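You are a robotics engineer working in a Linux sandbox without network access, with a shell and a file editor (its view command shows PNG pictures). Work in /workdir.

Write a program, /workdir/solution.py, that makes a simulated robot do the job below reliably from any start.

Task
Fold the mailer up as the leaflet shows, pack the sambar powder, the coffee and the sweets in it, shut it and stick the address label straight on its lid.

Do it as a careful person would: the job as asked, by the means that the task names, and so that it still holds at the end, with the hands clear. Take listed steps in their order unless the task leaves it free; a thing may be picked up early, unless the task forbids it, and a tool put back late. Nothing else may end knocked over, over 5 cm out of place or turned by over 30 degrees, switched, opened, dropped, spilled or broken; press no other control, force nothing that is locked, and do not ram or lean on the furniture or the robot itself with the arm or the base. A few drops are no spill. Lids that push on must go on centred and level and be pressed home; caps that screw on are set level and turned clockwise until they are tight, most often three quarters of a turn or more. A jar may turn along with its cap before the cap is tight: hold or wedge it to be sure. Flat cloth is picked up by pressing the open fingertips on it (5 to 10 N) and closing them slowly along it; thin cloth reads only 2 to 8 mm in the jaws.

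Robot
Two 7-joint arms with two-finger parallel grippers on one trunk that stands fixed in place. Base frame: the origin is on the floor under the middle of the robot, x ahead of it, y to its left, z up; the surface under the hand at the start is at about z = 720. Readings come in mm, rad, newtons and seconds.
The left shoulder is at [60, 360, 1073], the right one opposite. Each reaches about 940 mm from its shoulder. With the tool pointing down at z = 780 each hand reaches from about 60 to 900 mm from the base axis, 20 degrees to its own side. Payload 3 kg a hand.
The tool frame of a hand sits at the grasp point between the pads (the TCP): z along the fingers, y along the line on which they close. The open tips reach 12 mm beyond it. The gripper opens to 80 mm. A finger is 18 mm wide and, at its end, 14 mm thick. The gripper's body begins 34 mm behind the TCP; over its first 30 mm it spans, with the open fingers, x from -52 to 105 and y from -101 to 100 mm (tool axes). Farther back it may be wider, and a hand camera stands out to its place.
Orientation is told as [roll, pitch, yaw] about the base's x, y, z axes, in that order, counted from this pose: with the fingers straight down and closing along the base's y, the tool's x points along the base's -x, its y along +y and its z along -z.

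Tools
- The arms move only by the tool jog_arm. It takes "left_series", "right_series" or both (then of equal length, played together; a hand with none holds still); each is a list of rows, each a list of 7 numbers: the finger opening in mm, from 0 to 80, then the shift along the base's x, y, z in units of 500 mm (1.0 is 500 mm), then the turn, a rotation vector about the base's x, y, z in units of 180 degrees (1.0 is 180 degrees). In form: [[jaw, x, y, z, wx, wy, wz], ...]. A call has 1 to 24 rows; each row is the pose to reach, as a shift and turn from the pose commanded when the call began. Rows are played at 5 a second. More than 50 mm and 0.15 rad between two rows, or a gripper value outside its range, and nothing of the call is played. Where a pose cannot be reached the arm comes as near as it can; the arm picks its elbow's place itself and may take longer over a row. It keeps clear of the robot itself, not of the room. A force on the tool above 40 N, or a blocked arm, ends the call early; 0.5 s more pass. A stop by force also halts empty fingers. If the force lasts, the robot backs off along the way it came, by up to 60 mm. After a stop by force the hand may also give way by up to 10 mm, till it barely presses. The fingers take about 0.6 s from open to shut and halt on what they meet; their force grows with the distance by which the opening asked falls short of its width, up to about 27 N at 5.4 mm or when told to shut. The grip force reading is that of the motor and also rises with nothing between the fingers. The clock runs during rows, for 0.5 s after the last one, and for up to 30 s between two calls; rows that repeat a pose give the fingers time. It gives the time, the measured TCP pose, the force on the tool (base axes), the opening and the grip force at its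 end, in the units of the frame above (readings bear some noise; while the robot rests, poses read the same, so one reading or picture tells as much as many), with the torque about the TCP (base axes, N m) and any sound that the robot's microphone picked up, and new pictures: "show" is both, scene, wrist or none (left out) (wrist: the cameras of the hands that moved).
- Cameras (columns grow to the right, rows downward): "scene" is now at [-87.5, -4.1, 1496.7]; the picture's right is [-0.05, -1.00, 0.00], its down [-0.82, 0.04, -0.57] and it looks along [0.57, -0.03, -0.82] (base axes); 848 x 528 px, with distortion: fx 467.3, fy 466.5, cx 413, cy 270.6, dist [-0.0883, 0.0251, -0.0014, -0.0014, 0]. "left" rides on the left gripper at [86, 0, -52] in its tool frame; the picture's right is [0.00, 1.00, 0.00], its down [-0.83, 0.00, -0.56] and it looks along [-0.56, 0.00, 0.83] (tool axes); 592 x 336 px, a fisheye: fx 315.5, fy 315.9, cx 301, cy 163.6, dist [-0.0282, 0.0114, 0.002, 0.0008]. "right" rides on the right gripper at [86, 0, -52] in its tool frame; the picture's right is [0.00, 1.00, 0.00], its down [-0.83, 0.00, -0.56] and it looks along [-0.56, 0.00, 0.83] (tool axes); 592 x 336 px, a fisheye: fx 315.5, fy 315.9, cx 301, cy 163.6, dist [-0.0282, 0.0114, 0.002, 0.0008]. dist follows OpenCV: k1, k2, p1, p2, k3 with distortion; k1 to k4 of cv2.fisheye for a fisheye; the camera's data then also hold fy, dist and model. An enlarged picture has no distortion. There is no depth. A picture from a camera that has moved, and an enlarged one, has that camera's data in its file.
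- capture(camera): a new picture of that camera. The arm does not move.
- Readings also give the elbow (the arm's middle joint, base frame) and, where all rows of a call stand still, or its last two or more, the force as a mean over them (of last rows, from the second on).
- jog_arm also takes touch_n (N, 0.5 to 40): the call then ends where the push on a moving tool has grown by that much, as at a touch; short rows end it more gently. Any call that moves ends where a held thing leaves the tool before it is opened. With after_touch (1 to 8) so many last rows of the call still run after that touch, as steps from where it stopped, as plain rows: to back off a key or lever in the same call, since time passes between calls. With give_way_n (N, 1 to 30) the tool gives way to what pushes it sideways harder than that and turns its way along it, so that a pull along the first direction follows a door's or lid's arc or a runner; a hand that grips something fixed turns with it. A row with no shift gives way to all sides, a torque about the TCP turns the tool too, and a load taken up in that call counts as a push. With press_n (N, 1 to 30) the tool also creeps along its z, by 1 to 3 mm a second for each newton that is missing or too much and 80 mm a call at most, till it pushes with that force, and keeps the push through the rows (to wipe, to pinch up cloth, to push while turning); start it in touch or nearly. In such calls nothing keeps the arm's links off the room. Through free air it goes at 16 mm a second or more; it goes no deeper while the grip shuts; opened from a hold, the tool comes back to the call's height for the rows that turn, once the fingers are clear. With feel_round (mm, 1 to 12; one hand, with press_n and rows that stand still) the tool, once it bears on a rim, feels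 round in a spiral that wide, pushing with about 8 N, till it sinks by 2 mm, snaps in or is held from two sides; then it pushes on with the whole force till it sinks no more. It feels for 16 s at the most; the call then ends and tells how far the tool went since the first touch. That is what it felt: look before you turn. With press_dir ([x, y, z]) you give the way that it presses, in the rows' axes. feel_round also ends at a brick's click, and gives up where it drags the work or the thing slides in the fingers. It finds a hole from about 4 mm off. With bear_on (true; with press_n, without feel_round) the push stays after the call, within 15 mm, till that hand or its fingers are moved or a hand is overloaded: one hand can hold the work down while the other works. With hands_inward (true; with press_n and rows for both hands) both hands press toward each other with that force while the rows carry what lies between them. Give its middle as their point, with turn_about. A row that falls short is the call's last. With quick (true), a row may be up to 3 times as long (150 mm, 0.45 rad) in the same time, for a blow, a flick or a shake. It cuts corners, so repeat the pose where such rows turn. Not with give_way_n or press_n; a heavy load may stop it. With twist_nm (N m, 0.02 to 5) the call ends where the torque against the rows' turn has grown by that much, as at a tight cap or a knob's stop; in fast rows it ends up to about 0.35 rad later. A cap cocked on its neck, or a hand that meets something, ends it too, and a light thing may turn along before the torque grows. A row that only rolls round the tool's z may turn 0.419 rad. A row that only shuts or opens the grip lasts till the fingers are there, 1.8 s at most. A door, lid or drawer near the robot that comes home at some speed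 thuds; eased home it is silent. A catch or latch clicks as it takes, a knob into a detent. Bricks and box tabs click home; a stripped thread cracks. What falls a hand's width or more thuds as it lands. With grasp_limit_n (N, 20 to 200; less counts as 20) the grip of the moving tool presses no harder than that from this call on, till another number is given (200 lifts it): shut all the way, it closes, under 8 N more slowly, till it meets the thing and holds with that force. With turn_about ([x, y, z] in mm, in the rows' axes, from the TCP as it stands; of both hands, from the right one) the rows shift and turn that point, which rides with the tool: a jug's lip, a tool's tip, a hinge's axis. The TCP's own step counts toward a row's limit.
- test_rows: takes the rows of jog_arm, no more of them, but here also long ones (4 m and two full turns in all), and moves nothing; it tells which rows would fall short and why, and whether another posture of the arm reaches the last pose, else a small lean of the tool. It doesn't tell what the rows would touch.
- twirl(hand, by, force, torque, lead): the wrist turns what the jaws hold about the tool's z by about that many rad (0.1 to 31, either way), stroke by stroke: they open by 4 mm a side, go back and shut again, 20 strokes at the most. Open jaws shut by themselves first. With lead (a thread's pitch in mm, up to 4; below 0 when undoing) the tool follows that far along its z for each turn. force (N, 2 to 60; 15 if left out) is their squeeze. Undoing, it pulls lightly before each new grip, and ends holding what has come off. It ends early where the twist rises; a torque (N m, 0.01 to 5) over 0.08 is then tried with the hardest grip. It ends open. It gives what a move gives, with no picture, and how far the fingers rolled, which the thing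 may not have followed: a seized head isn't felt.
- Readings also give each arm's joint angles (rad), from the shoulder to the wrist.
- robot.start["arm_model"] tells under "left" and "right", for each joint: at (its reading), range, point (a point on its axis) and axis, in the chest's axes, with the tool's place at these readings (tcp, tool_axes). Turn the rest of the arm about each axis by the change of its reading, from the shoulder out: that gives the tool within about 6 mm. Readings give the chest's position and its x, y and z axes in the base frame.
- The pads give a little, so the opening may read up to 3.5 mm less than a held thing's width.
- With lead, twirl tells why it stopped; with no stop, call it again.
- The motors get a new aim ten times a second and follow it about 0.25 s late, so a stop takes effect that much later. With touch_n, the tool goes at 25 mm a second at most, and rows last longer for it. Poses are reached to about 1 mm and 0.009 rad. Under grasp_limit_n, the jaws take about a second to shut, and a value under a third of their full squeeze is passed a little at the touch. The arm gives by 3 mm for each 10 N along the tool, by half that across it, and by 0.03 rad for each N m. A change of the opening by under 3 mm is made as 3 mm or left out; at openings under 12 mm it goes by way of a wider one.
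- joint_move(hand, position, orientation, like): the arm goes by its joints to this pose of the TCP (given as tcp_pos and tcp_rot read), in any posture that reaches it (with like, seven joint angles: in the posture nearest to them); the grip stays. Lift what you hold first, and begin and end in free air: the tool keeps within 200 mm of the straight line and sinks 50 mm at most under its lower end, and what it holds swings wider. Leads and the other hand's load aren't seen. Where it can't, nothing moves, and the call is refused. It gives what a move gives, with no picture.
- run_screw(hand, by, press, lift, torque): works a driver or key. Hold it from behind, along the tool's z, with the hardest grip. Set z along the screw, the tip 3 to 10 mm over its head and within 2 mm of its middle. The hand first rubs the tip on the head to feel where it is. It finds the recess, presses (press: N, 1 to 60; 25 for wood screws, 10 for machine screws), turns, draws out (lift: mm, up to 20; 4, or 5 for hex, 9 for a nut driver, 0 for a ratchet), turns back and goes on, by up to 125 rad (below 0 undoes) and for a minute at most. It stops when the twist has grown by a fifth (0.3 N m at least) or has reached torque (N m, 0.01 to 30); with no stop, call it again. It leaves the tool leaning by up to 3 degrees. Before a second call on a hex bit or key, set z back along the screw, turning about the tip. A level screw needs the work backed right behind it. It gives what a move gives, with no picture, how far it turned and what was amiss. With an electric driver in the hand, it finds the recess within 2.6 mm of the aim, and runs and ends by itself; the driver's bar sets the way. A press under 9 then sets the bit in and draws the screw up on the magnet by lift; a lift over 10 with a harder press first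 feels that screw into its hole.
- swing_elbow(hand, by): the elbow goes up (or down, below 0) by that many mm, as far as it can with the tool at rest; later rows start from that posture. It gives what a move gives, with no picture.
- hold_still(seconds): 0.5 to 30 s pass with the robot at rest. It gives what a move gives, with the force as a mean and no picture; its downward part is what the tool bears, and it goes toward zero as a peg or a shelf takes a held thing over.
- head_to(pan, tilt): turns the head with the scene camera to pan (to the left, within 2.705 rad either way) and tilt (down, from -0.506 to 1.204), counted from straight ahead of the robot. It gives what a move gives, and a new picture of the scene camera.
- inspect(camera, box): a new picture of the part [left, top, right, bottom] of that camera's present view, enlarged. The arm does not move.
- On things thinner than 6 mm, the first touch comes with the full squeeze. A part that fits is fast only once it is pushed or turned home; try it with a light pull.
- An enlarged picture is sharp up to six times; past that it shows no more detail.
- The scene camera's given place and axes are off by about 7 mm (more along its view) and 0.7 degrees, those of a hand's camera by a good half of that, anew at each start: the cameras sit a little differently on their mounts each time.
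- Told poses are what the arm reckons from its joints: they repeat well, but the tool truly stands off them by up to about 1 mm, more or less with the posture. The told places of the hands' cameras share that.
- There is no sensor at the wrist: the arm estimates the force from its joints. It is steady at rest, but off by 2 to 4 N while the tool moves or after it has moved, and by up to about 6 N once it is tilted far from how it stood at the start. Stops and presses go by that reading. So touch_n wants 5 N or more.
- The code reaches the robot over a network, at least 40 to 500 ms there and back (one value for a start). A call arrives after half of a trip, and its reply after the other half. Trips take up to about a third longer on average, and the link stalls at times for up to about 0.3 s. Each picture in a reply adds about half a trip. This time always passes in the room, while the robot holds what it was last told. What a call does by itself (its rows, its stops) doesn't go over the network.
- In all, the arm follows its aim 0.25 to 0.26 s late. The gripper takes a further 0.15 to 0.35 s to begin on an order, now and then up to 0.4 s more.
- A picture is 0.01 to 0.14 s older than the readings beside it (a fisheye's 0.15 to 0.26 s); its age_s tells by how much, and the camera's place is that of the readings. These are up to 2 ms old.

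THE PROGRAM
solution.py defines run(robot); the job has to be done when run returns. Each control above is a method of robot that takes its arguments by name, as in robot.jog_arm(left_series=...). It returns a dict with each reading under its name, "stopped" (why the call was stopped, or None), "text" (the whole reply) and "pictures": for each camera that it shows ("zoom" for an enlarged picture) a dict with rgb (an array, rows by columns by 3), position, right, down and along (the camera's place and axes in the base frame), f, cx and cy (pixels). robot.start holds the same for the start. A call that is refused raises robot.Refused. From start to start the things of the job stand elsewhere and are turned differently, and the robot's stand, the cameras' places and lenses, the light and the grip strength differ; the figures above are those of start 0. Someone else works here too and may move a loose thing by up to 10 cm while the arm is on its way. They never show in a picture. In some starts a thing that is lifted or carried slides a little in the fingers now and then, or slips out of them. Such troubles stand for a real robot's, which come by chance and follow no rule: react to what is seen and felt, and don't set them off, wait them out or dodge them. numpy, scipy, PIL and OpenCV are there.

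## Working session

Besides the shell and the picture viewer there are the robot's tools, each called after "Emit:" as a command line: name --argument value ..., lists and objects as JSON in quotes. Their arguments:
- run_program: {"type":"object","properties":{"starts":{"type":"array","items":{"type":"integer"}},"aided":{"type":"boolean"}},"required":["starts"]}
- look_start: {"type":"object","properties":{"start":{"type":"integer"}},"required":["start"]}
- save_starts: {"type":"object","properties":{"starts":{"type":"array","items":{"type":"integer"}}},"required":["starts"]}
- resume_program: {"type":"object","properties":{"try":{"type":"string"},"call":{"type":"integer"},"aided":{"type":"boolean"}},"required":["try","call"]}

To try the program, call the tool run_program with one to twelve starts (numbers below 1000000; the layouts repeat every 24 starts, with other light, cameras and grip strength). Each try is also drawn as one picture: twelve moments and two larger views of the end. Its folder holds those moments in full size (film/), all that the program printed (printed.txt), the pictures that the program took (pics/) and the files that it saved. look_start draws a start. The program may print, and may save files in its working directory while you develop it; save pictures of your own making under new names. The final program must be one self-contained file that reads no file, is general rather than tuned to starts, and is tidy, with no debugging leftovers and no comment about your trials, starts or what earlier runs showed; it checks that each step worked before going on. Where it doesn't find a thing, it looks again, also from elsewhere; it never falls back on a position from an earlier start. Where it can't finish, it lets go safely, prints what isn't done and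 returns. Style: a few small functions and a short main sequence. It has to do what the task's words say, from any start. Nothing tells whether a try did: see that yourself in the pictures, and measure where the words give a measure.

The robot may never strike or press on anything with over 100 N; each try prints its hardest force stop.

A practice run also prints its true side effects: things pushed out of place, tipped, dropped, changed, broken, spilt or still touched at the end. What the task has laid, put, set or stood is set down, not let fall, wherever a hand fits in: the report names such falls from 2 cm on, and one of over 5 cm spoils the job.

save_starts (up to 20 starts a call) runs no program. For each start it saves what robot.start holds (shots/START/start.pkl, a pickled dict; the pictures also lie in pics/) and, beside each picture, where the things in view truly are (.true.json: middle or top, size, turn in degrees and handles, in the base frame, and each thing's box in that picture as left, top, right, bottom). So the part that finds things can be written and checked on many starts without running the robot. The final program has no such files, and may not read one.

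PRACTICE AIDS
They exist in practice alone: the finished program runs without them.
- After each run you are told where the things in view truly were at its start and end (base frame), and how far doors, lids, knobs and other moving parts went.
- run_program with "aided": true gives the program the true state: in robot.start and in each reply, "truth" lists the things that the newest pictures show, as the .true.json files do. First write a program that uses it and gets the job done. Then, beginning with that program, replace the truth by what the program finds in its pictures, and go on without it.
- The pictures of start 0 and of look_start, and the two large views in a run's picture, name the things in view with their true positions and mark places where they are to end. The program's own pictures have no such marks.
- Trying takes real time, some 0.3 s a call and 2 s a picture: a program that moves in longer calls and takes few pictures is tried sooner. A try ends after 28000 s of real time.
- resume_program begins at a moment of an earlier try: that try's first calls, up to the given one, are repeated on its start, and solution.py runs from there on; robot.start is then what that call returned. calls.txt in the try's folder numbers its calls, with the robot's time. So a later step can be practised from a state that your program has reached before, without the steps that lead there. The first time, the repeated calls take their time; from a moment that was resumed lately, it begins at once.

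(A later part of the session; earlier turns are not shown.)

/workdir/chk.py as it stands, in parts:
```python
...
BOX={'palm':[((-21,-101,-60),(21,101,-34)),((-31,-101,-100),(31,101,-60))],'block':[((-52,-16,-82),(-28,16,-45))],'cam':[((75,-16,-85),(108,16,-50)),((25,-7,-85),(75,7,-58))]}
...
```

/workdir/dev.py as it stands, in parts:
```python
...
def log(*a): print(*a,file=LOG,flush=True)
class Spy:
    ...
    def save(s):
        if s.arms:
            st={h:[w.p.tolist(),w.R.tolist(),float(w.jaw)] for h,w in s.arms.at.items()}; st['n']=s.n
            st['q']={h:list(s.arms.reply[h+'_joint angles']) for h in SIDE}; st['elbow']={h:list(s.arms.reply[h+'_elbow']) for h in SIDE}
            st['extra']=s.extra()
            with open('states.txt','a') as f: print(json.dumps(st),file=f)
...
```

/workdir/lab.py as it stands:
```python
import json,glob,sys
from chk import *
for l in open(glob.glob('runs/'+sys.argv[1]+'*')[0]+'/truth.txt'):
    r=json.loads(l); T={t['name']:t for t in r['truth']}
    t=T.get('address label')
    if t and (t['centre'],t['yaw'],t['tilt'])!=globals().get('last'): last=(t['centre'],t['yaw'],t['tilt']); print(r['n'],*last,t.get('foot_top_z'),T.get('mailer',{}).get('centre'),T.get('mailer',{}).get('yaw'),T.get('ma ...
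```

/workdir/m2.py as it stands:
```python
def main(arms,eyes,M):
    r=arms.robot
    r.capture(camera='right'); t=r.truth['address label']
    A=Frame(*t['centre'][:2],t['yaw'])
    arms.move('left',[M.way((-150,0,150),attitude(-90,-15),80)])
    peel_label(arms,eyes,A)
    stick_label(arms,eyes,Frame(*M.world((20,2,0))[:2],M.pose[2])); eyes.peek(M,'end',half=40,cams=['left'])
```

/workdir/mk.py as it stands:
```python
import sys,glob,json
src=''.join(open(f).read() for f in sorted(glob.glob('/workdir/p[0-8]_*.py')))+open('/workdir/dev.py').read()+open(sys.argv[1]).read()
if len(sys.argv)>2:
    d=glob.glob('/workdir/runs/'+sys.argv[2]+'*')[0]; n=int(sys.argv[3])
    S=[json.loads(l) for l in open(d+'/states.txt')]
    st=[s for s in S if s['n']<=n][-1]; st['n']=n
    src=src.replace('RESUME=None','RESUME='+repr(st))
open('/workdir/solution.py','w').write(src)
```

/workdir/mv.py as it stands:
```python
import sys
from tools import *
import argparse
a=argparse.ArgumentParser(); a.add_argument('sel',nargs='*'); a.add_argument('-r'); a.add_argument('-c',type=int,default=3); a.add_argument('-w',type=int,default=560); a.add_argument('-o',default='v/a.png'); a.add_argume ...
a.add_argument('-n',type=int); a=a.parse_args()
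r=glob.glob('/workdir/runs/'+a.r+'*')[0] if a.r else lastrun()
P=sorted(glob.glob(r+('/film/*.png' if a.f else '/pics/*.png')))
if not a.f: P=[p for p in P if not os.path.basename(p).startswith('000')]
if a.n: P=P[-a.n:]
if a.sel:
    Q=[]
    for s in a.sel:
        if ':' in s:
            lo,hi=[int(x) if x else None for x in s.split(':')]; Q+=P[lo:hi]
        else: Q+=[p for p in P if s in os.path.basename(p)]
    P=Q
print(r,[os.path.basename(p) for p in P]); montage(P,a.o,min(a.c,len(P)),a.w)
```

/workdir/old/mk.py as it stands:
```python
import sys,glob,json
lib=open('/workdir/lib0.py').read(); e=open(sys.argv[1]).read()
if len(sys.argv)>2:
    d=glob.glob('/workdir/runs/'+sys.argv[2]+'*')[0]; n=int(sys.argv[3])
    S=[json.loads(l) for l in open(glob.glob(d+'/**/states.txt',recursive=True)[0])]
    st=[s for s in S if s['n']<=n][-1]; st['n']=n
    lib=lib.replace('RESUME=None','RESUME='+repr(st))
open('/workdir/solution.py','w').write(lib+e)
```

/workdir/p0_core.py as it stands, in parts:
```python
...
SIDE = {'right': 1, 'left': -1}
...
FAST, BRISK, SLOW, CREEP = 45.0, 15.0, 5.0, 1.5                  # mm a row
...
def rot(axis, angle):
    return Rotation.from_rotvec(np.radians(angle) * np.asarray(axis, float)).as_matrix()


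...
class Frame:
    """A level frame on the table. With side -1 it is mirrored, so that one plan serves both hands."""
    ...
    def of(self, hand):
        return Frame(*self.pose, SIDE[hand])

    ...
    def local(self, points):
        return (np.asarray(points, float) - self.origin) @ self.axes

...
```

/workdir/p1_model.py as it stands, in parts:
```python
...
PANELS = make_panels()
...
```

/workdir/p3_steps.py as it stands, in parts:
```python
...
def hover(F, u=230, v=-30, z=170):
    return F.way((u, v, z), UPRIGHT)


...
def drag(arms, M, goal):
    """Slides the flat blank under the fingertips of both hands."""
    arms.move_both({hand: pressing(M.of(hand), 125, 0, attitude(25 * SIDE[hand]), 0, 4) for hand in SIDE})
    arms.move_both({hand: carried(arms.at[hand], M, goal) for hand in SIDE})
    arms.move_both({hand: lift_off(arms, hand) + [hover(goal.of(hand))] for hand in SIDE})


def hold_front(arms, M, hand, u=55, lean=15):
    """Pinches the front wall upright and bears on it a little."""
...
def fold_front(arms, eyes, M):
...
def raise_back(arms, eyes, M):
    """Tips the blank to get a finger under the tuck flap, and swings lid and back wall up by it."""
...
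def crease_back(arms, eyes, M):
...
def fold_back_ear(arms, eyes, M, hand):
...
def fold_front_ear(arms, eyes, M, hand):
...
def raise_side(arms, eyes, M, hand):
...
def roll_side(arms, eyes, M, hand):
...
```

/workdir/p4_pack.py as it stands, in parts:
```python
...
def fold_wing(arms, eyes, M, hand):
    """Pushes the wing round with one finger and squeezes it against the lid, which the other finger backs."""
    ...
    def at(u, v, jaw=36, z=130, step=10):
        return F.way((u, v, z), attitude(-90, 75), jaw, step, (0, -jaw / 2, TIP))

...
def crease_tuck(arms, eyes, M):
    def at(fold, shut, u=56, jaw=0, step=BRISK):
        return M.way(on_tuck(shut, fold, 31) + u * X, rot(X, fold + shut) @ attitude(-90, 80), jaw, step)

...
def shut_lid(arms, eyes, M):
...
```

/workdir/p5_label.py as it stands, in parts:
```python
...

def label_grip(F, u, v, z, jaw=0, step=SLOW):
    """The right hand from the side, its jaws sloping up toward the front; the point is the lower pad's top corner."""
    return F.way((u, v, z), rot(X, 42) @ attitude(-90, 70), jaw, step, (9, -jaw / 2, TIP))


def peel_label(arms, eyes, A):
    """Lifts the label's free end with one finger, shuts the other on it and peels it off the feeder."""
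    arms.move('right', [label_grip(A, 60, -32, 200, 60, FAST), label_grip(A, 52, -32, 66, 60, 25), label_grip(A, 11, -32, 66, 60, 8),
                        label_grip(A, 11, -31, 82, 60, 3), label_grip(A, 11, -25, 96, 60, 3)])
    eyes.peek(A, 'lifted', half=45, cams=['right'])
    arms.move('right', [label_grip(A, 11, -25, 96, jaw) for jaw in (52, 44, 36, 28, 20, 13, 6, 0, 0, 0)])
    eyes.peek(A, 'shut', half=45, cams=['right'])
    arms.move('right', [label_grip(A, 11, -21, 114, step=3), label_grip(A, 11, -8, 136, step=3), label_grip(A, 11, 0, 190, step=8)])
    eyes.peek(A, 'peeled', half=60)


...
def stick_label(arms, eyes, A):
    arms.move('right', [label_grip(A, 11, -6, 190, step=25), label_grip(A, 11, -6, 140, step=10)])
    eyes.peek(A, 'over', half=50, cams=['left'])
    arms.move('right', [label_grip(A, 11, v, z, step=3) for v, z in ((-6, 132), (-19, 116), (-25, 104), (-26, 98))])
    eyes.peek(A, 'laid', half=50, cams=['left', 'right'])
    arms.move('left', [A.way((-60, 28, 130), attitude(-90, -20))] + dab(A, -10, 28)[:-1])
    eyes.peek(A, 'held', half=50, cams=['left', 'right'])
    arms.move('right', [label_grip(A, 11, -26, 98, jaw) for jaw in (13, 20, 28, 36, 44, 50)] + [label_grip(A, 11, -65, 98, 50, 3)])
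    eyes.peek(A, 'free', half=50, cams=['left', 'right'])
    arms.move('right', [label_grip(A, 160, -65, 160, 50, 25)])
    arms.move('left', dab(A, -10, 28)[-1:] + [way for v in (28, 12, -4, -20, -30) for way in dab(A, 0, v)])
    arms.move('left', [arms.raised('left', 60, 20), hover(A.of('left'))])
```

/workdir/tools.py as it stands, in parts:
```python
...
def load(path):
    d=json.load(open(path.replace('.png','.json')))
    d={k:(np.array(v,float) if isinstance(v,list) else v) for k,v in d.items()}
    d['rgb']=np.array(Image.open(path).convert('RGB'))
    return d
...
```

View /workdir/v/a.png

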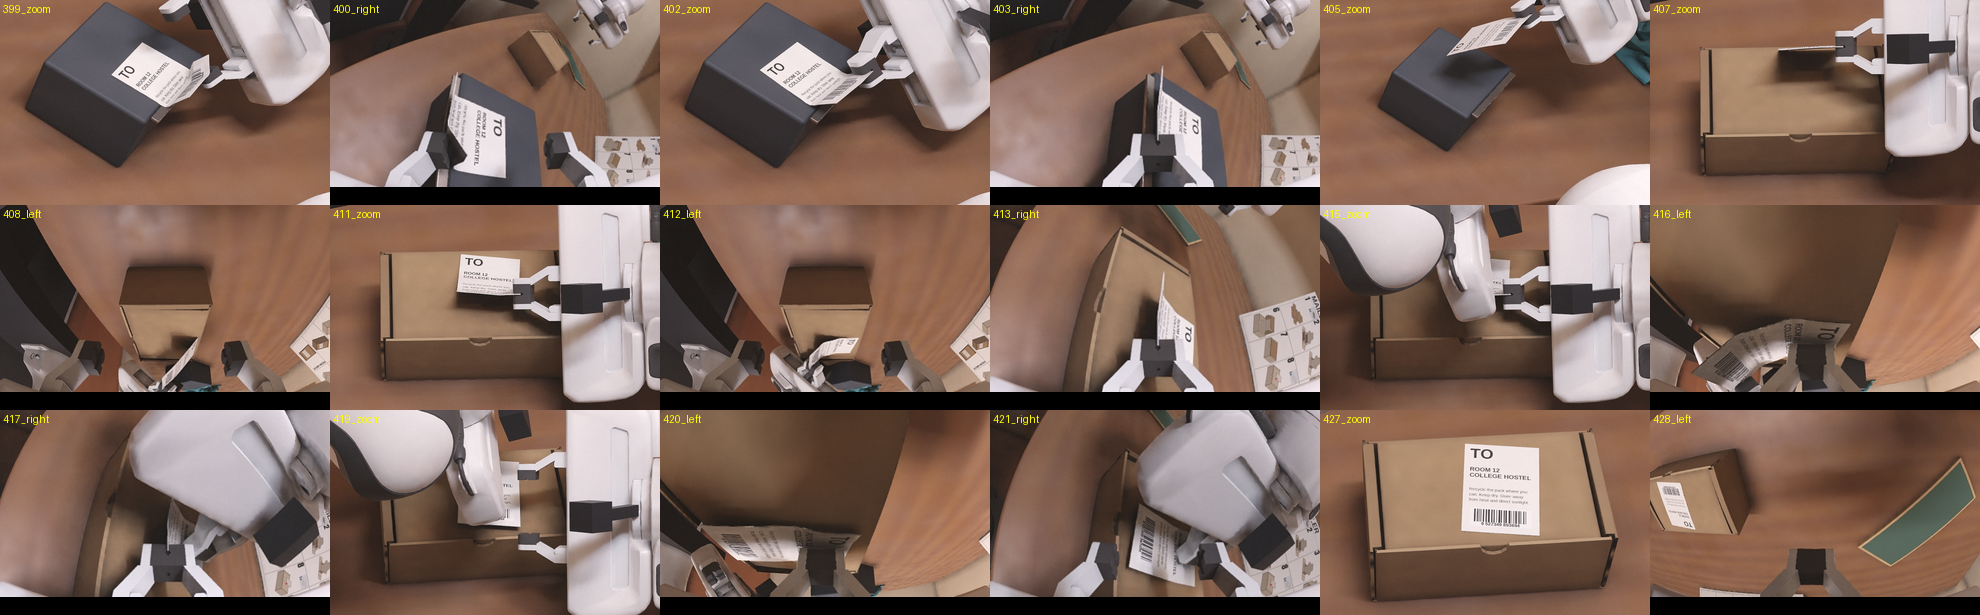

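```bash
cd /workdir && python3 - <<'E'
s=open('p5_label.py').read()
s=s.replace("def label_grip(F, u, v, z, jaw=0, step=SLOW):","def label_grip(F, u, v, z, jaw=0, step=SLOW, slope=45):").replace("rot(X, 42) @","rot(X, 90 - slope) @")
s=s.replace("label_grip(A, 11, -31, 82, 60, 3), label_grip(A, 11, -25, 96, 60, 3)","label_grip(A, 11, -30, 90, 60, 3)").replace("label_grip(A, 11, -25, 96, jaw)","label_grip(A, 11, -30, 90, jaw)")
s=s.replace("label_grip(A, 11, -21, 114, step=3), label_grip(A, 11, -8, 136, step=3)","label_grip(A, 11, -27, 112, step=3), label_grip(A, 11, -14, 134, step=3)")
s=s.replace("[label_grip(A, 11, v, z, step=3) for v, z in ((-6, 132), (-19, 116), (-25, 104), (-26, 98))]","[label_grip(A, 11, v, z, 0, 3, slope) for v, z, slope in ((-6, 130, 45), (-15, 118, 52), (-14, 110, 66), (-12, 106, 76))]")
s=s.replace("[label_grip(A, 11, -26, 98, jaw) for jaw in (13, 20, 28, 36, 44, 50)] + [label_grip(A, 11, -65, 98, 50, 3)]","[label_grip(A, 11, -12, 106, 13, SLOW, 76)] * 2 + [label_grip(A, 11, -62, 100, 60, 3, 76)]").replace("label_grip(A, 160, -65, 160, 50, 25)","label_grip(A, 160, -65, 160, 50, 25, 76)")
open('p5_label.py','w').write(s)
E
python3 mk.py m2.py 063 329 && python3 fake.py 2>&1 | tail -2; python3 - <<'E'
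from tools import *
import pickle
from PIL import Image
ims=[]
for s in range(12):
    d=pickle.load(open(f'shots/{s}/start.pkl','rb')); ims.append(cv2.resize(d['pictures']['scene']['rgb'],(636,396),interpolation=cv2.INTER_AREA))
Image.fromarray(np.vstack([np.hstack(ims[i:i+3]) for i in range(0,12,3)])).save('v/b.png')
print({k:(v if k!='rgb' else v.shape) for k,v in d['pictures']['scene'].items()}); print([k for k in d])
E
```

```text
[363] end t=61 |l F(0 0 0) g2.7 |r F(0 0 0) g50.0 |  M(489 -22 721 -83)

{'position': array([ -83.5,    9.9, 1502.2]), 'right': array([ 0.1223, -0.9925,  0.    ]), 'down': array([-0.7729, -0.0952, -0.6273]), 'along': array([ 0.6226,  0.0767, -0.7788]), 'f': 385.7, 'cx': 413.0, 'cy': 270.6, 'fy': 385.0, 'dist': array([-0.0883,  0.0251, -0.0014, -0.0014,  0.    ]), 'model': 'radial', 'age_s': 0.034, 'rgb': (528, 848, 3)}
['stopped', 'text', 't', 'left_tcp_pos', 'left_tcp_rot', 'left_force', 'left_moment', 'left_finger_gap', 'left_finger_force', 'left_joint angles', 'left_elbow', 'right_tcp_pos', 'right_tcp_rot', 'right_force', 'right_moment', 'right_finger_gap', 'right_finger_force', 'right_joint angles', 'right_elbow', 'chest position', 'chest axes', 'head pan, tilt', 'pictures', 'arm_model']
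```

Emit:
resume_program --try "063_start5" --call 329 --aided true

```text
start 5: the program ran to its end; ended at 646 s after 38 calls; force stops 0; side effects: none; picture: runs/067_start5/film.png
truly, at the start (base frame, mm): mailer middle [489.0, -22.0, 721.0], turned -83.0 degrees; sambar powder middle [494.0, 397.0, 738.0], turned -135.0 degrees; mailer inside top [493.0, -22.0, 723.0], turned -83.0 degrees; coffee middle [558.0, 342.0, 738.0], turned -131.0 degrees; sweets middle [623.0, 287.0, 738.0], turned -127.0 degrees; address label middle [505.0, -467.0, 795.0], turned -46.0 degrees; mailer left inner wall middle [464.0, 179.0, 721.0], turned to 0.0 degrees (shut 90.0, open 0.0); mailer left wall top middle [468.0, 142.0, 721.0], turned to 0.0 degrees (shut 90.0, open 0.0); parcel goods board middle [558.0, 342.0, 724.0], turned -131.0 degrees; mailer left outer wall middle [473.0, 105.0, 721.0], turned to -0.0 degrees (shut 90.0, open 0.0); mailer left front ear middle [389.0, 80.0, 721.0], turned to -0.0 degrees (shut 90.0, open 0.0); mailer left back ear middle [561.0, 102.0, 721.0], turned to 0.0 degrees (shut 90.0, open 0.0); mailer right lid wing middle [677.0, -107.0, 721.0], turned to 0.0 degrees (shut 90.0, open 0.0); mailer right back ear middle [590.0, -124.0, 721.0], turned to 0.0 degrees (shut 90.0, open 0.0); mailer right inner wall middle [515.0, -224.0, 721.0], turned to 0.0 degrees (shut 90.0, open 0.0); mailer right wall top middle [510.0, -187.0, 721.0], turned to 0.0 degrees (shut 90.0, open 0.0)
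truly, at the end (base frame, mm): mailer middle [466.0, -89.0, 721.0], turned -90.0 degrees; address label middle [473.0, -111.0, 790.0], turned -94.0 degrees; mailer right wall top middle [466.0, -179.0, 791.0], turned to 88.8 degrees (shut 90.0, open 0.0); mailer right front ear middle [436.0, -179.0, 755.0], turned to 89.5 degrees (shut 90.0, open 0.0); mailer right outer wall middle [466.0, -183.0, 756.0], turned to 89.6 degrees (shut 90.0, open 0.0); mailer left wall top middle [467.0, 1.0, 791.0], turned to 89.4 degrees (shut 90.0, open 0.0); mailer right lid wing middle [468.0, -170.0, 763.0], turned to 93.3 degrees (shut 90.0, open 0.0); mailer right inner wall middle [466.0, -175.0, 757.0], turned to 90.6 degrees (shut 90.0, open 0.0); mailer left outer wall middle [467.0, 4.0, 756.0], turned to 89.6 degrees (shut 90.0, open 0.0); mailer left front ear middle [436.0, 1.0, 755.0], turned to 89.5 degrees (shut 90.0, open 0.0); mailer left lid wing middle [469.0, -9.0, 763.0], turned to 93.5 degrees (shut 90.0, open 0.0); mailer left inner wall middle [467.0, -3.0, 757.0], turned to 90.0 degrees (shut 90.0, open 0.0); mailer lid middle [467.0, -89.0, 788.0], turned to 91.5 degrees (shut 90.0, open 0.0); label feeder middle [534.0, -440.0, 757.0], turned -46.0 degrees; mailer front wall middle [412.0, -89.0, 756.0], turned to 89.5 degrees (shut 90.0, open 0.0); mailer tuck flap middle [415.0, -89.0, 755.0], turned to 88.1 degrees (shut 90.0, open 0.0)
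truly, parts that move: mailer left inner wall turns from 90 (shut) to 0 (open) degrees: 0 at the start, 0 to 90 on the way, 90 at the end; mailer left wall top turns from 90 (shut) to 0 (open) degrees: 0 at the start, 0 to 89.4 on the way, 89.4 at the end; mailer left outer wall turns from 90 (shut) to 0 (open) degrees: -0 at the start, -0 to 89.6 on the way, 89.6 at the end; mailer left front ear turns from 90 (shut) to 0 (open) degrees: -0 at the start, -0 to 89.5 on the way, 89.5 at the end; mailer left back ear turns from 90 (shut) to 0 (open) degrees: 0 at the start, 0 to 89.5 on the way, 89.5 at the end; mailer right lid wing turns from 90 (shut) to 0 (open) degrees: 0 at the start, 0 to 93.3 on the way, 93.3 at the end; mailer right back ear turns from 90 (shut) to 0 (open) degrees: 0 at the start, 0 to 0 on the way, 0 at the end; mailer right inner wall turns from 90 (shut) to 0 (open) degrees: 0 at the start, 0 to 90.6 on the way, 90.6 at the end
```

```bash
cd /workdir && ./lg | cut -c1-80; python3 lab.py 067; python3 mv.py -n 18 -w 300 -c 6
```

```text
== 067_start5
[333]  t=583 |l F(1 5 -0) g80.1 |r F(0 -2 1) g0.0 | LFE=90 LIW=90 LLW=94 LOW=90 
[339] lifted t=597 |l F(2 1 -2) g80.1 |r F(2 0 -1) g60.0 | BW=91 FW=89 LIW=90 LL
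[342] shut t=600 |l F(2 1 -2) g80.1 |r F(1 0 -0) g0.3 | BW=91 FW=89 LIW=90 LLW=9
[345] peeled t=607 |l F(2 1 -2) g80.1 |r F(-0 1 -4) g0.3 | BW=91 FW=89 LLW=94 LO
[348] over t=612 |l F(-0 1 -2) g80.1 |r F(2 1 -1) g0.3 q5=0.6 q6=-0.1 | BW=91 FW
[352] laid t=616 |l F(-0 1 -2) g80.1 |r F(2 0 0) g0.3 | BW=91 FW=90 LFE=90 LIW=9
[356] held t=621 |l F(-0 -2 9) g0.0 |r F(2 1 -2) g0.3 | BW=91 FW=90 LBE=90 LFE=9
[360] free t=625 |l F(0 -1 6) g0.0 |r F(1 0 -2) g60.4 | BW=91 FW=90 LBE=90 LIW=9
[367] end t=646 |l F(0 1 -2) g0.0 |r F(1 -0 -3) g50.3 | FW=90 LBE=90 LFE=90 LIW=
330 [505.0, -467.0, 795.0] -46.0 0 [794.0, 796.0] None None 91.0
338 [508.0, -464.0, 806.0] -46.0 0 [795.0, 816.0] None None 91.0
341 [510.0, -465.0, 806.0] -51.0 0 [795.0, 816.0] None None 91.0
345 [523.0, -452.0, 882.0] -45.0 50 [848.0, 916.0] None None 91.0
347 [483.0, -110.0, 831.0] -89.0 51 [796.0, 866.0] [466.0, -89.0, 721.0] -90.0 91.0
348 [483.0, -110.0, 831.0] -90.0 51 [796.0, 866.0] [466.0, -89.0, 721.0] -90.0 91.0
350 [486.0, -111.0, 813.0] -95.0 26 [791.0, 834.0] [466.0, -89.0, 721.0] -90.0 91.0
354 [485.0, -110.0, 812.0] -94.0 27 [791.0, 834.0] [466.0, -89.0, 721.0] -90.0 91.5
358 [473.0, -111.0, 793.0] -94.0 5 [791.0, 795.0] [466.0, -89.0, 721.0] -90.0 91.5
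366 [473.0, -111.0, 790.0] -94.0 2 [788.0, 792.0] [466.0, -89.0, 721.0] -90.0 91.5
/workdir/runs/067_start5 ['399_zoom.png', '400_right.png', '402_zoom.png', '403_right.png', '406_zoom.png', '408_zoom.png', '409_left.png', '412_zoom.png', '413_left.png', '414_right.png', '416_zoom.png', '417_left.png', '418_right.png', '420_zoom.png', '421_left.png', '422_right.png', '428_zoom.png', '429_left.png']
```

View /workdir/v/a.png

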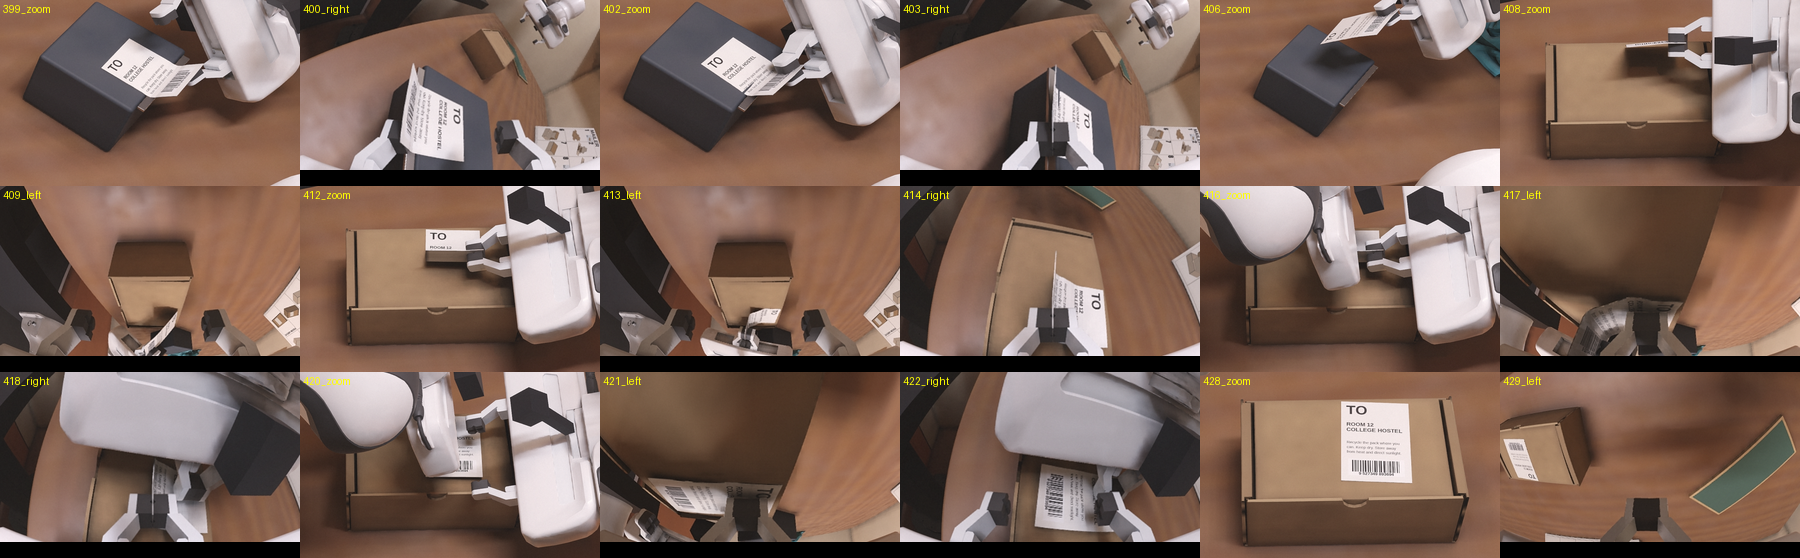

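View /workdir/v/b.png

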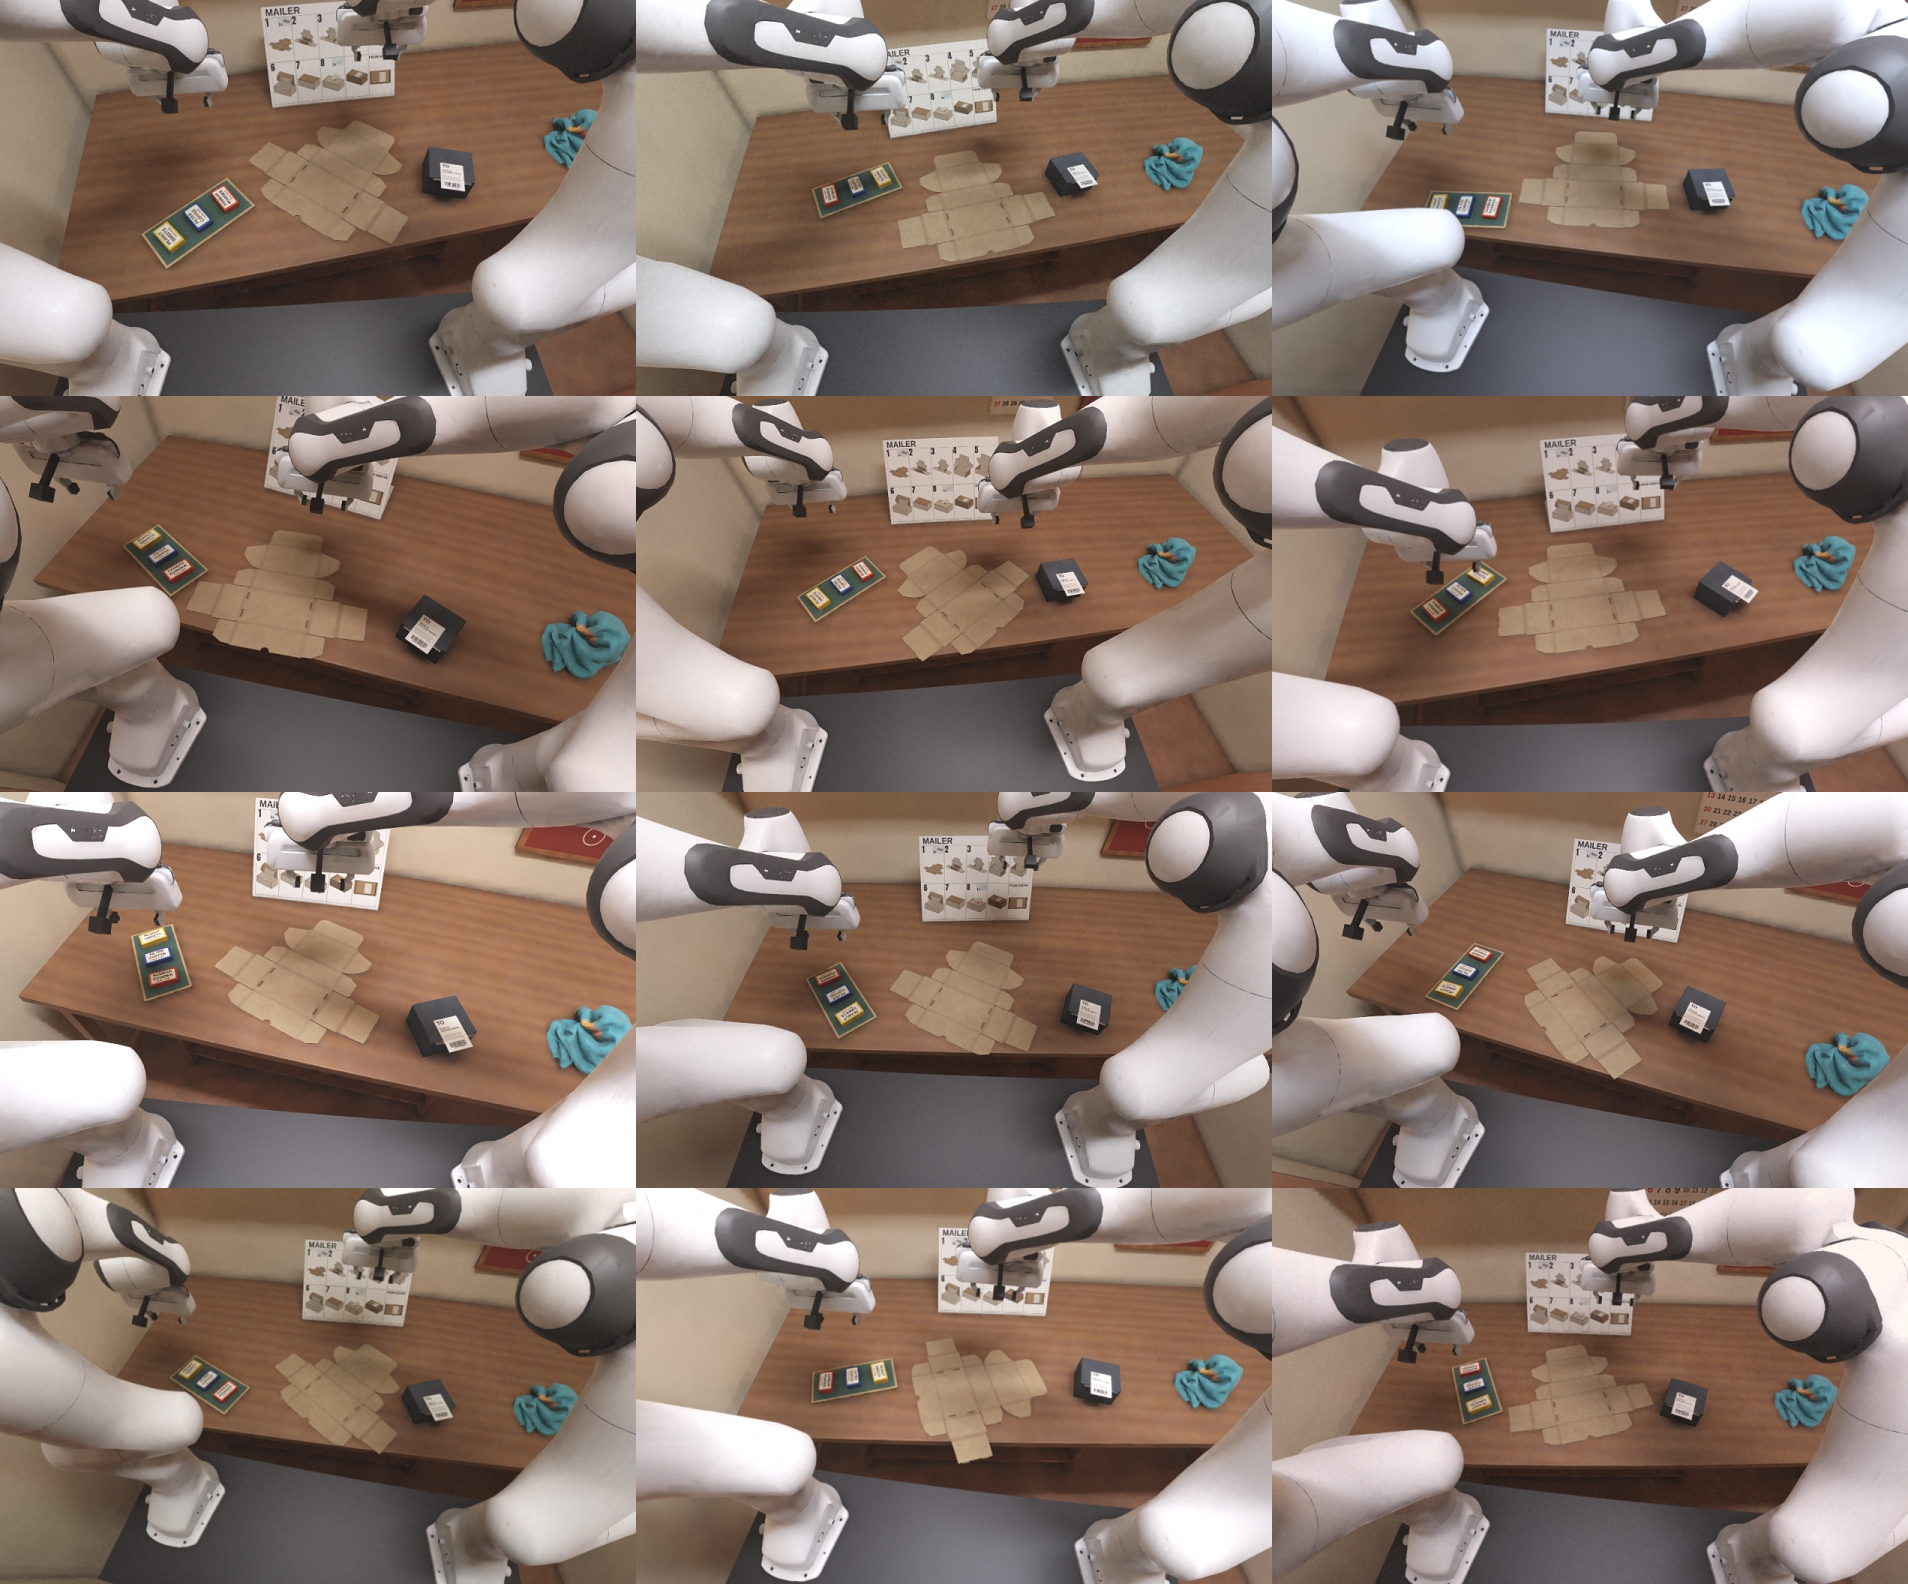

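```bash
cd /workdir
python3 - <<'E'
from tools import *
import pickle
from PIL import Image
src=[pickle.load(open(f'shots/{s}/start.pkl','rb'))['pictures'][c]['rgb'] for s,c in((2,'scene'),(9,'scene'),(3,'right'),(6,'left'))]
src+=[load(glob.glob(p)[0])['rgb'] for p in('runs/058*/pics/246_zoom.png','runs/058*/pics/247_left.png','runs/067*/pics/428_zoom.png')]
src+=[load(sorted(glob.glob('runs/057*/pics/*_zoom.png'))[-1])['rgb']]
ims=[]
for im in src:
    L=np.log(cv2.GaussianBlur(im.astype(np.float32),(0,0),0.8)+4); a=L[...,0]-L[...,1]; b=L[...,1]-L[...,2]
    f=np.clip(128+(b-a)*600,0,255).astype(np.uint8); g=np.clip((a+b)*255,0,255).astype(np.uint8)
    ims.append(np.hstack([cv2.resize(x,(330,205),interpolation=cv2.INTER_AREA) for x in(im,cv2.applyColorMap(f,cv2.COLORMAP_JET)[...,::-1],cv2.applyColorMap(g,cv2.COLORMAP_JET)[...,::-1])]))
Image.fromarray(np.vstack([np.hstack(ims[i:i+2]) for i in range(0,8,2)])).save('v/b.png')
E
```

```text
(no output)
```

View /workdir/v/b.png

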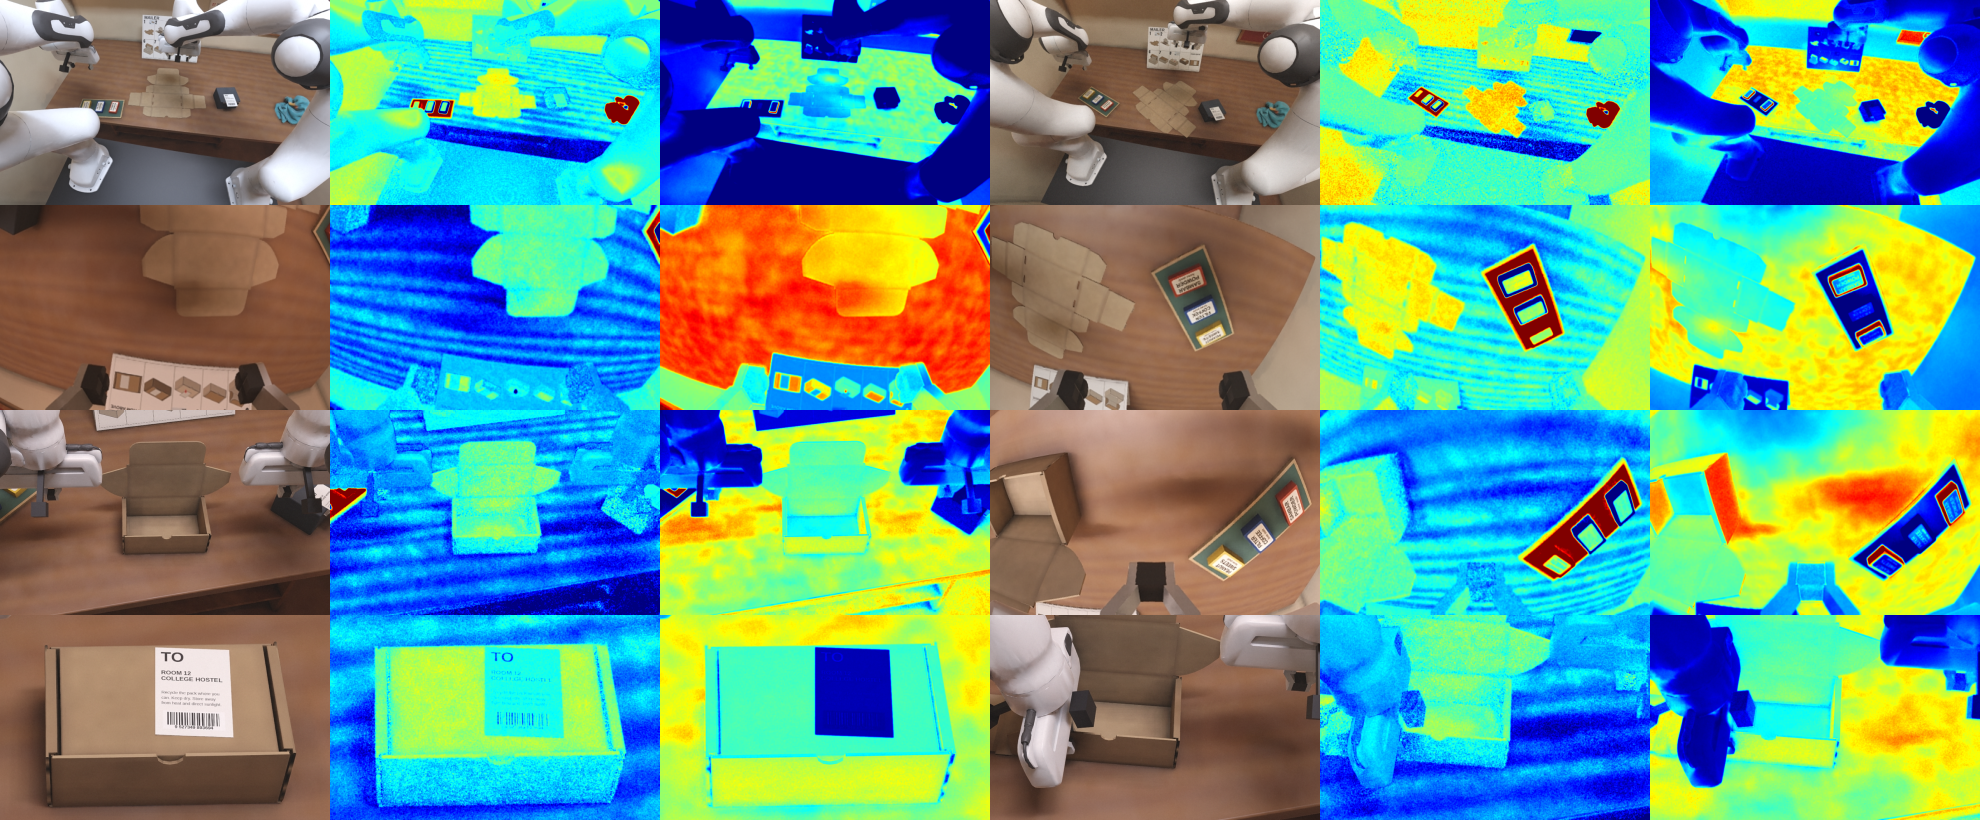

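```bash
cd /workdir && cat > foot.py <<'E'
from chk import *
for f in('p3_steps.py','p4_pack.py','p5_label.py'): exec(open(f).read())
M=Frame(470,0,-90)
HP=[np.stack(np.meshgrid(*[np.linspace(a,b,int((b-a)/12)+2) for a,b in zip(lo,hi)]),-1).reshape(-1,3) for B in BOX.values() for lo,hi in B]
HP+=[np.array([(r*np.cos(a),r*np.sin(a),z) for z in range(-100,-291,-15) for r in[55 if z<-150 else 44] for a in np.linspace(0,6.28,20)]),np.array([(0,y,z) for y in(-50,0,50) for z in(12,-20)])]
HP=np.vstack(HP)
class A(Arms):
    def __init__(s): s.at={h:hover(M.of(h)) for h in SIDE}; s.P=[]; s.heard='click'
    def gap(s,h): return 2.7
    def wait(s,t): pass
    def play(s,rows,o):
        for h,W in rows.items():
            s.P+=[M.local(HP@w.R.T+w.p) for w in W]; s.at[h]=W[-1]
        return 24
class E:
    def peek(s,*a,**k): pass
    def mailer(s,*a,**k): return M
import matplotlib; matplotlib.use('Agg')
E
python3 -c "import matplotlib" 2>&1 | tail -1; sed -i '$d' foot.py; cat >> foot.py <<'E'
e=E(); ims=[]
for name,fn in [('drag+front',lambda a:(drag(a,M,M),fold_front(a,e,M))),('back',lambda a:(raise_back(a,e,M),crease_back(a,e,M))),('ears',lambda a:(hold_front(a,M,'left'),fold_back_ear(a,e,M,'right'),fold_front_ear(a,e,M,'right'))),('side',lambda a:(hold_front(a,M,'left'),raise_side(a,e,M,'right'),roll_side(a,e,M,'right'))),('shut',lambda a:(fold_wing(a,e,M,'right'),crease_tuck(a,e,M),shut_lid(a,e,M))),('label',lambda a:stick_label(a,e,M))]:
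    a=A(); fn(a); P=np.vstack(a.P); im=np.full((450,450,3),255,np.uint8)
    for z,c in((260,(230,230,230)),(90,(150,200,255)),(36,(255,120,120))):
        q=P[P[:,2]<z]; q=np.clip(np.c_[225+q[:,0]/2,270-q[:,1]/2].astype(int),1,447)
        for dx in(-1,0,1):
            for dy in(-1,0,1): im[q[:,1]+dy,q[:,0]+dx]=c
    for k in range(-400,501,100):
        cv2.line(im,(225+k//2,0),(225+k//2,449),(120,120,120),1); cv2.line(im,(0,270-k//2),(449,270-k//2),(120,120,120),1)
        cv2.putText(im,str(k),(226+k//2,445),0,0.35,(0,0,0)); cv2.putText(im,str(k),(0,268-k//2),0,0.35,(0,0,0))
    for v in PANELS.values(): cv2.polylines(im,[np.array([(225+u/2,270-w/2) for u,w in v[3]],np.int32)],True,(0,0,0))
    cv2.putText(im,name,(40,15),0,0.6,(0,0,0)); ims.append(im)
cv2.imwrite('v/b.png',np.vstack([np.hstack(ims[:3]),np.hstack(ims[3:])])[...,::-1])
E
python3 foot.py 2>&1 | tail
```

```text
ModuleNotFoundError: No module named 'matplotlib'
```

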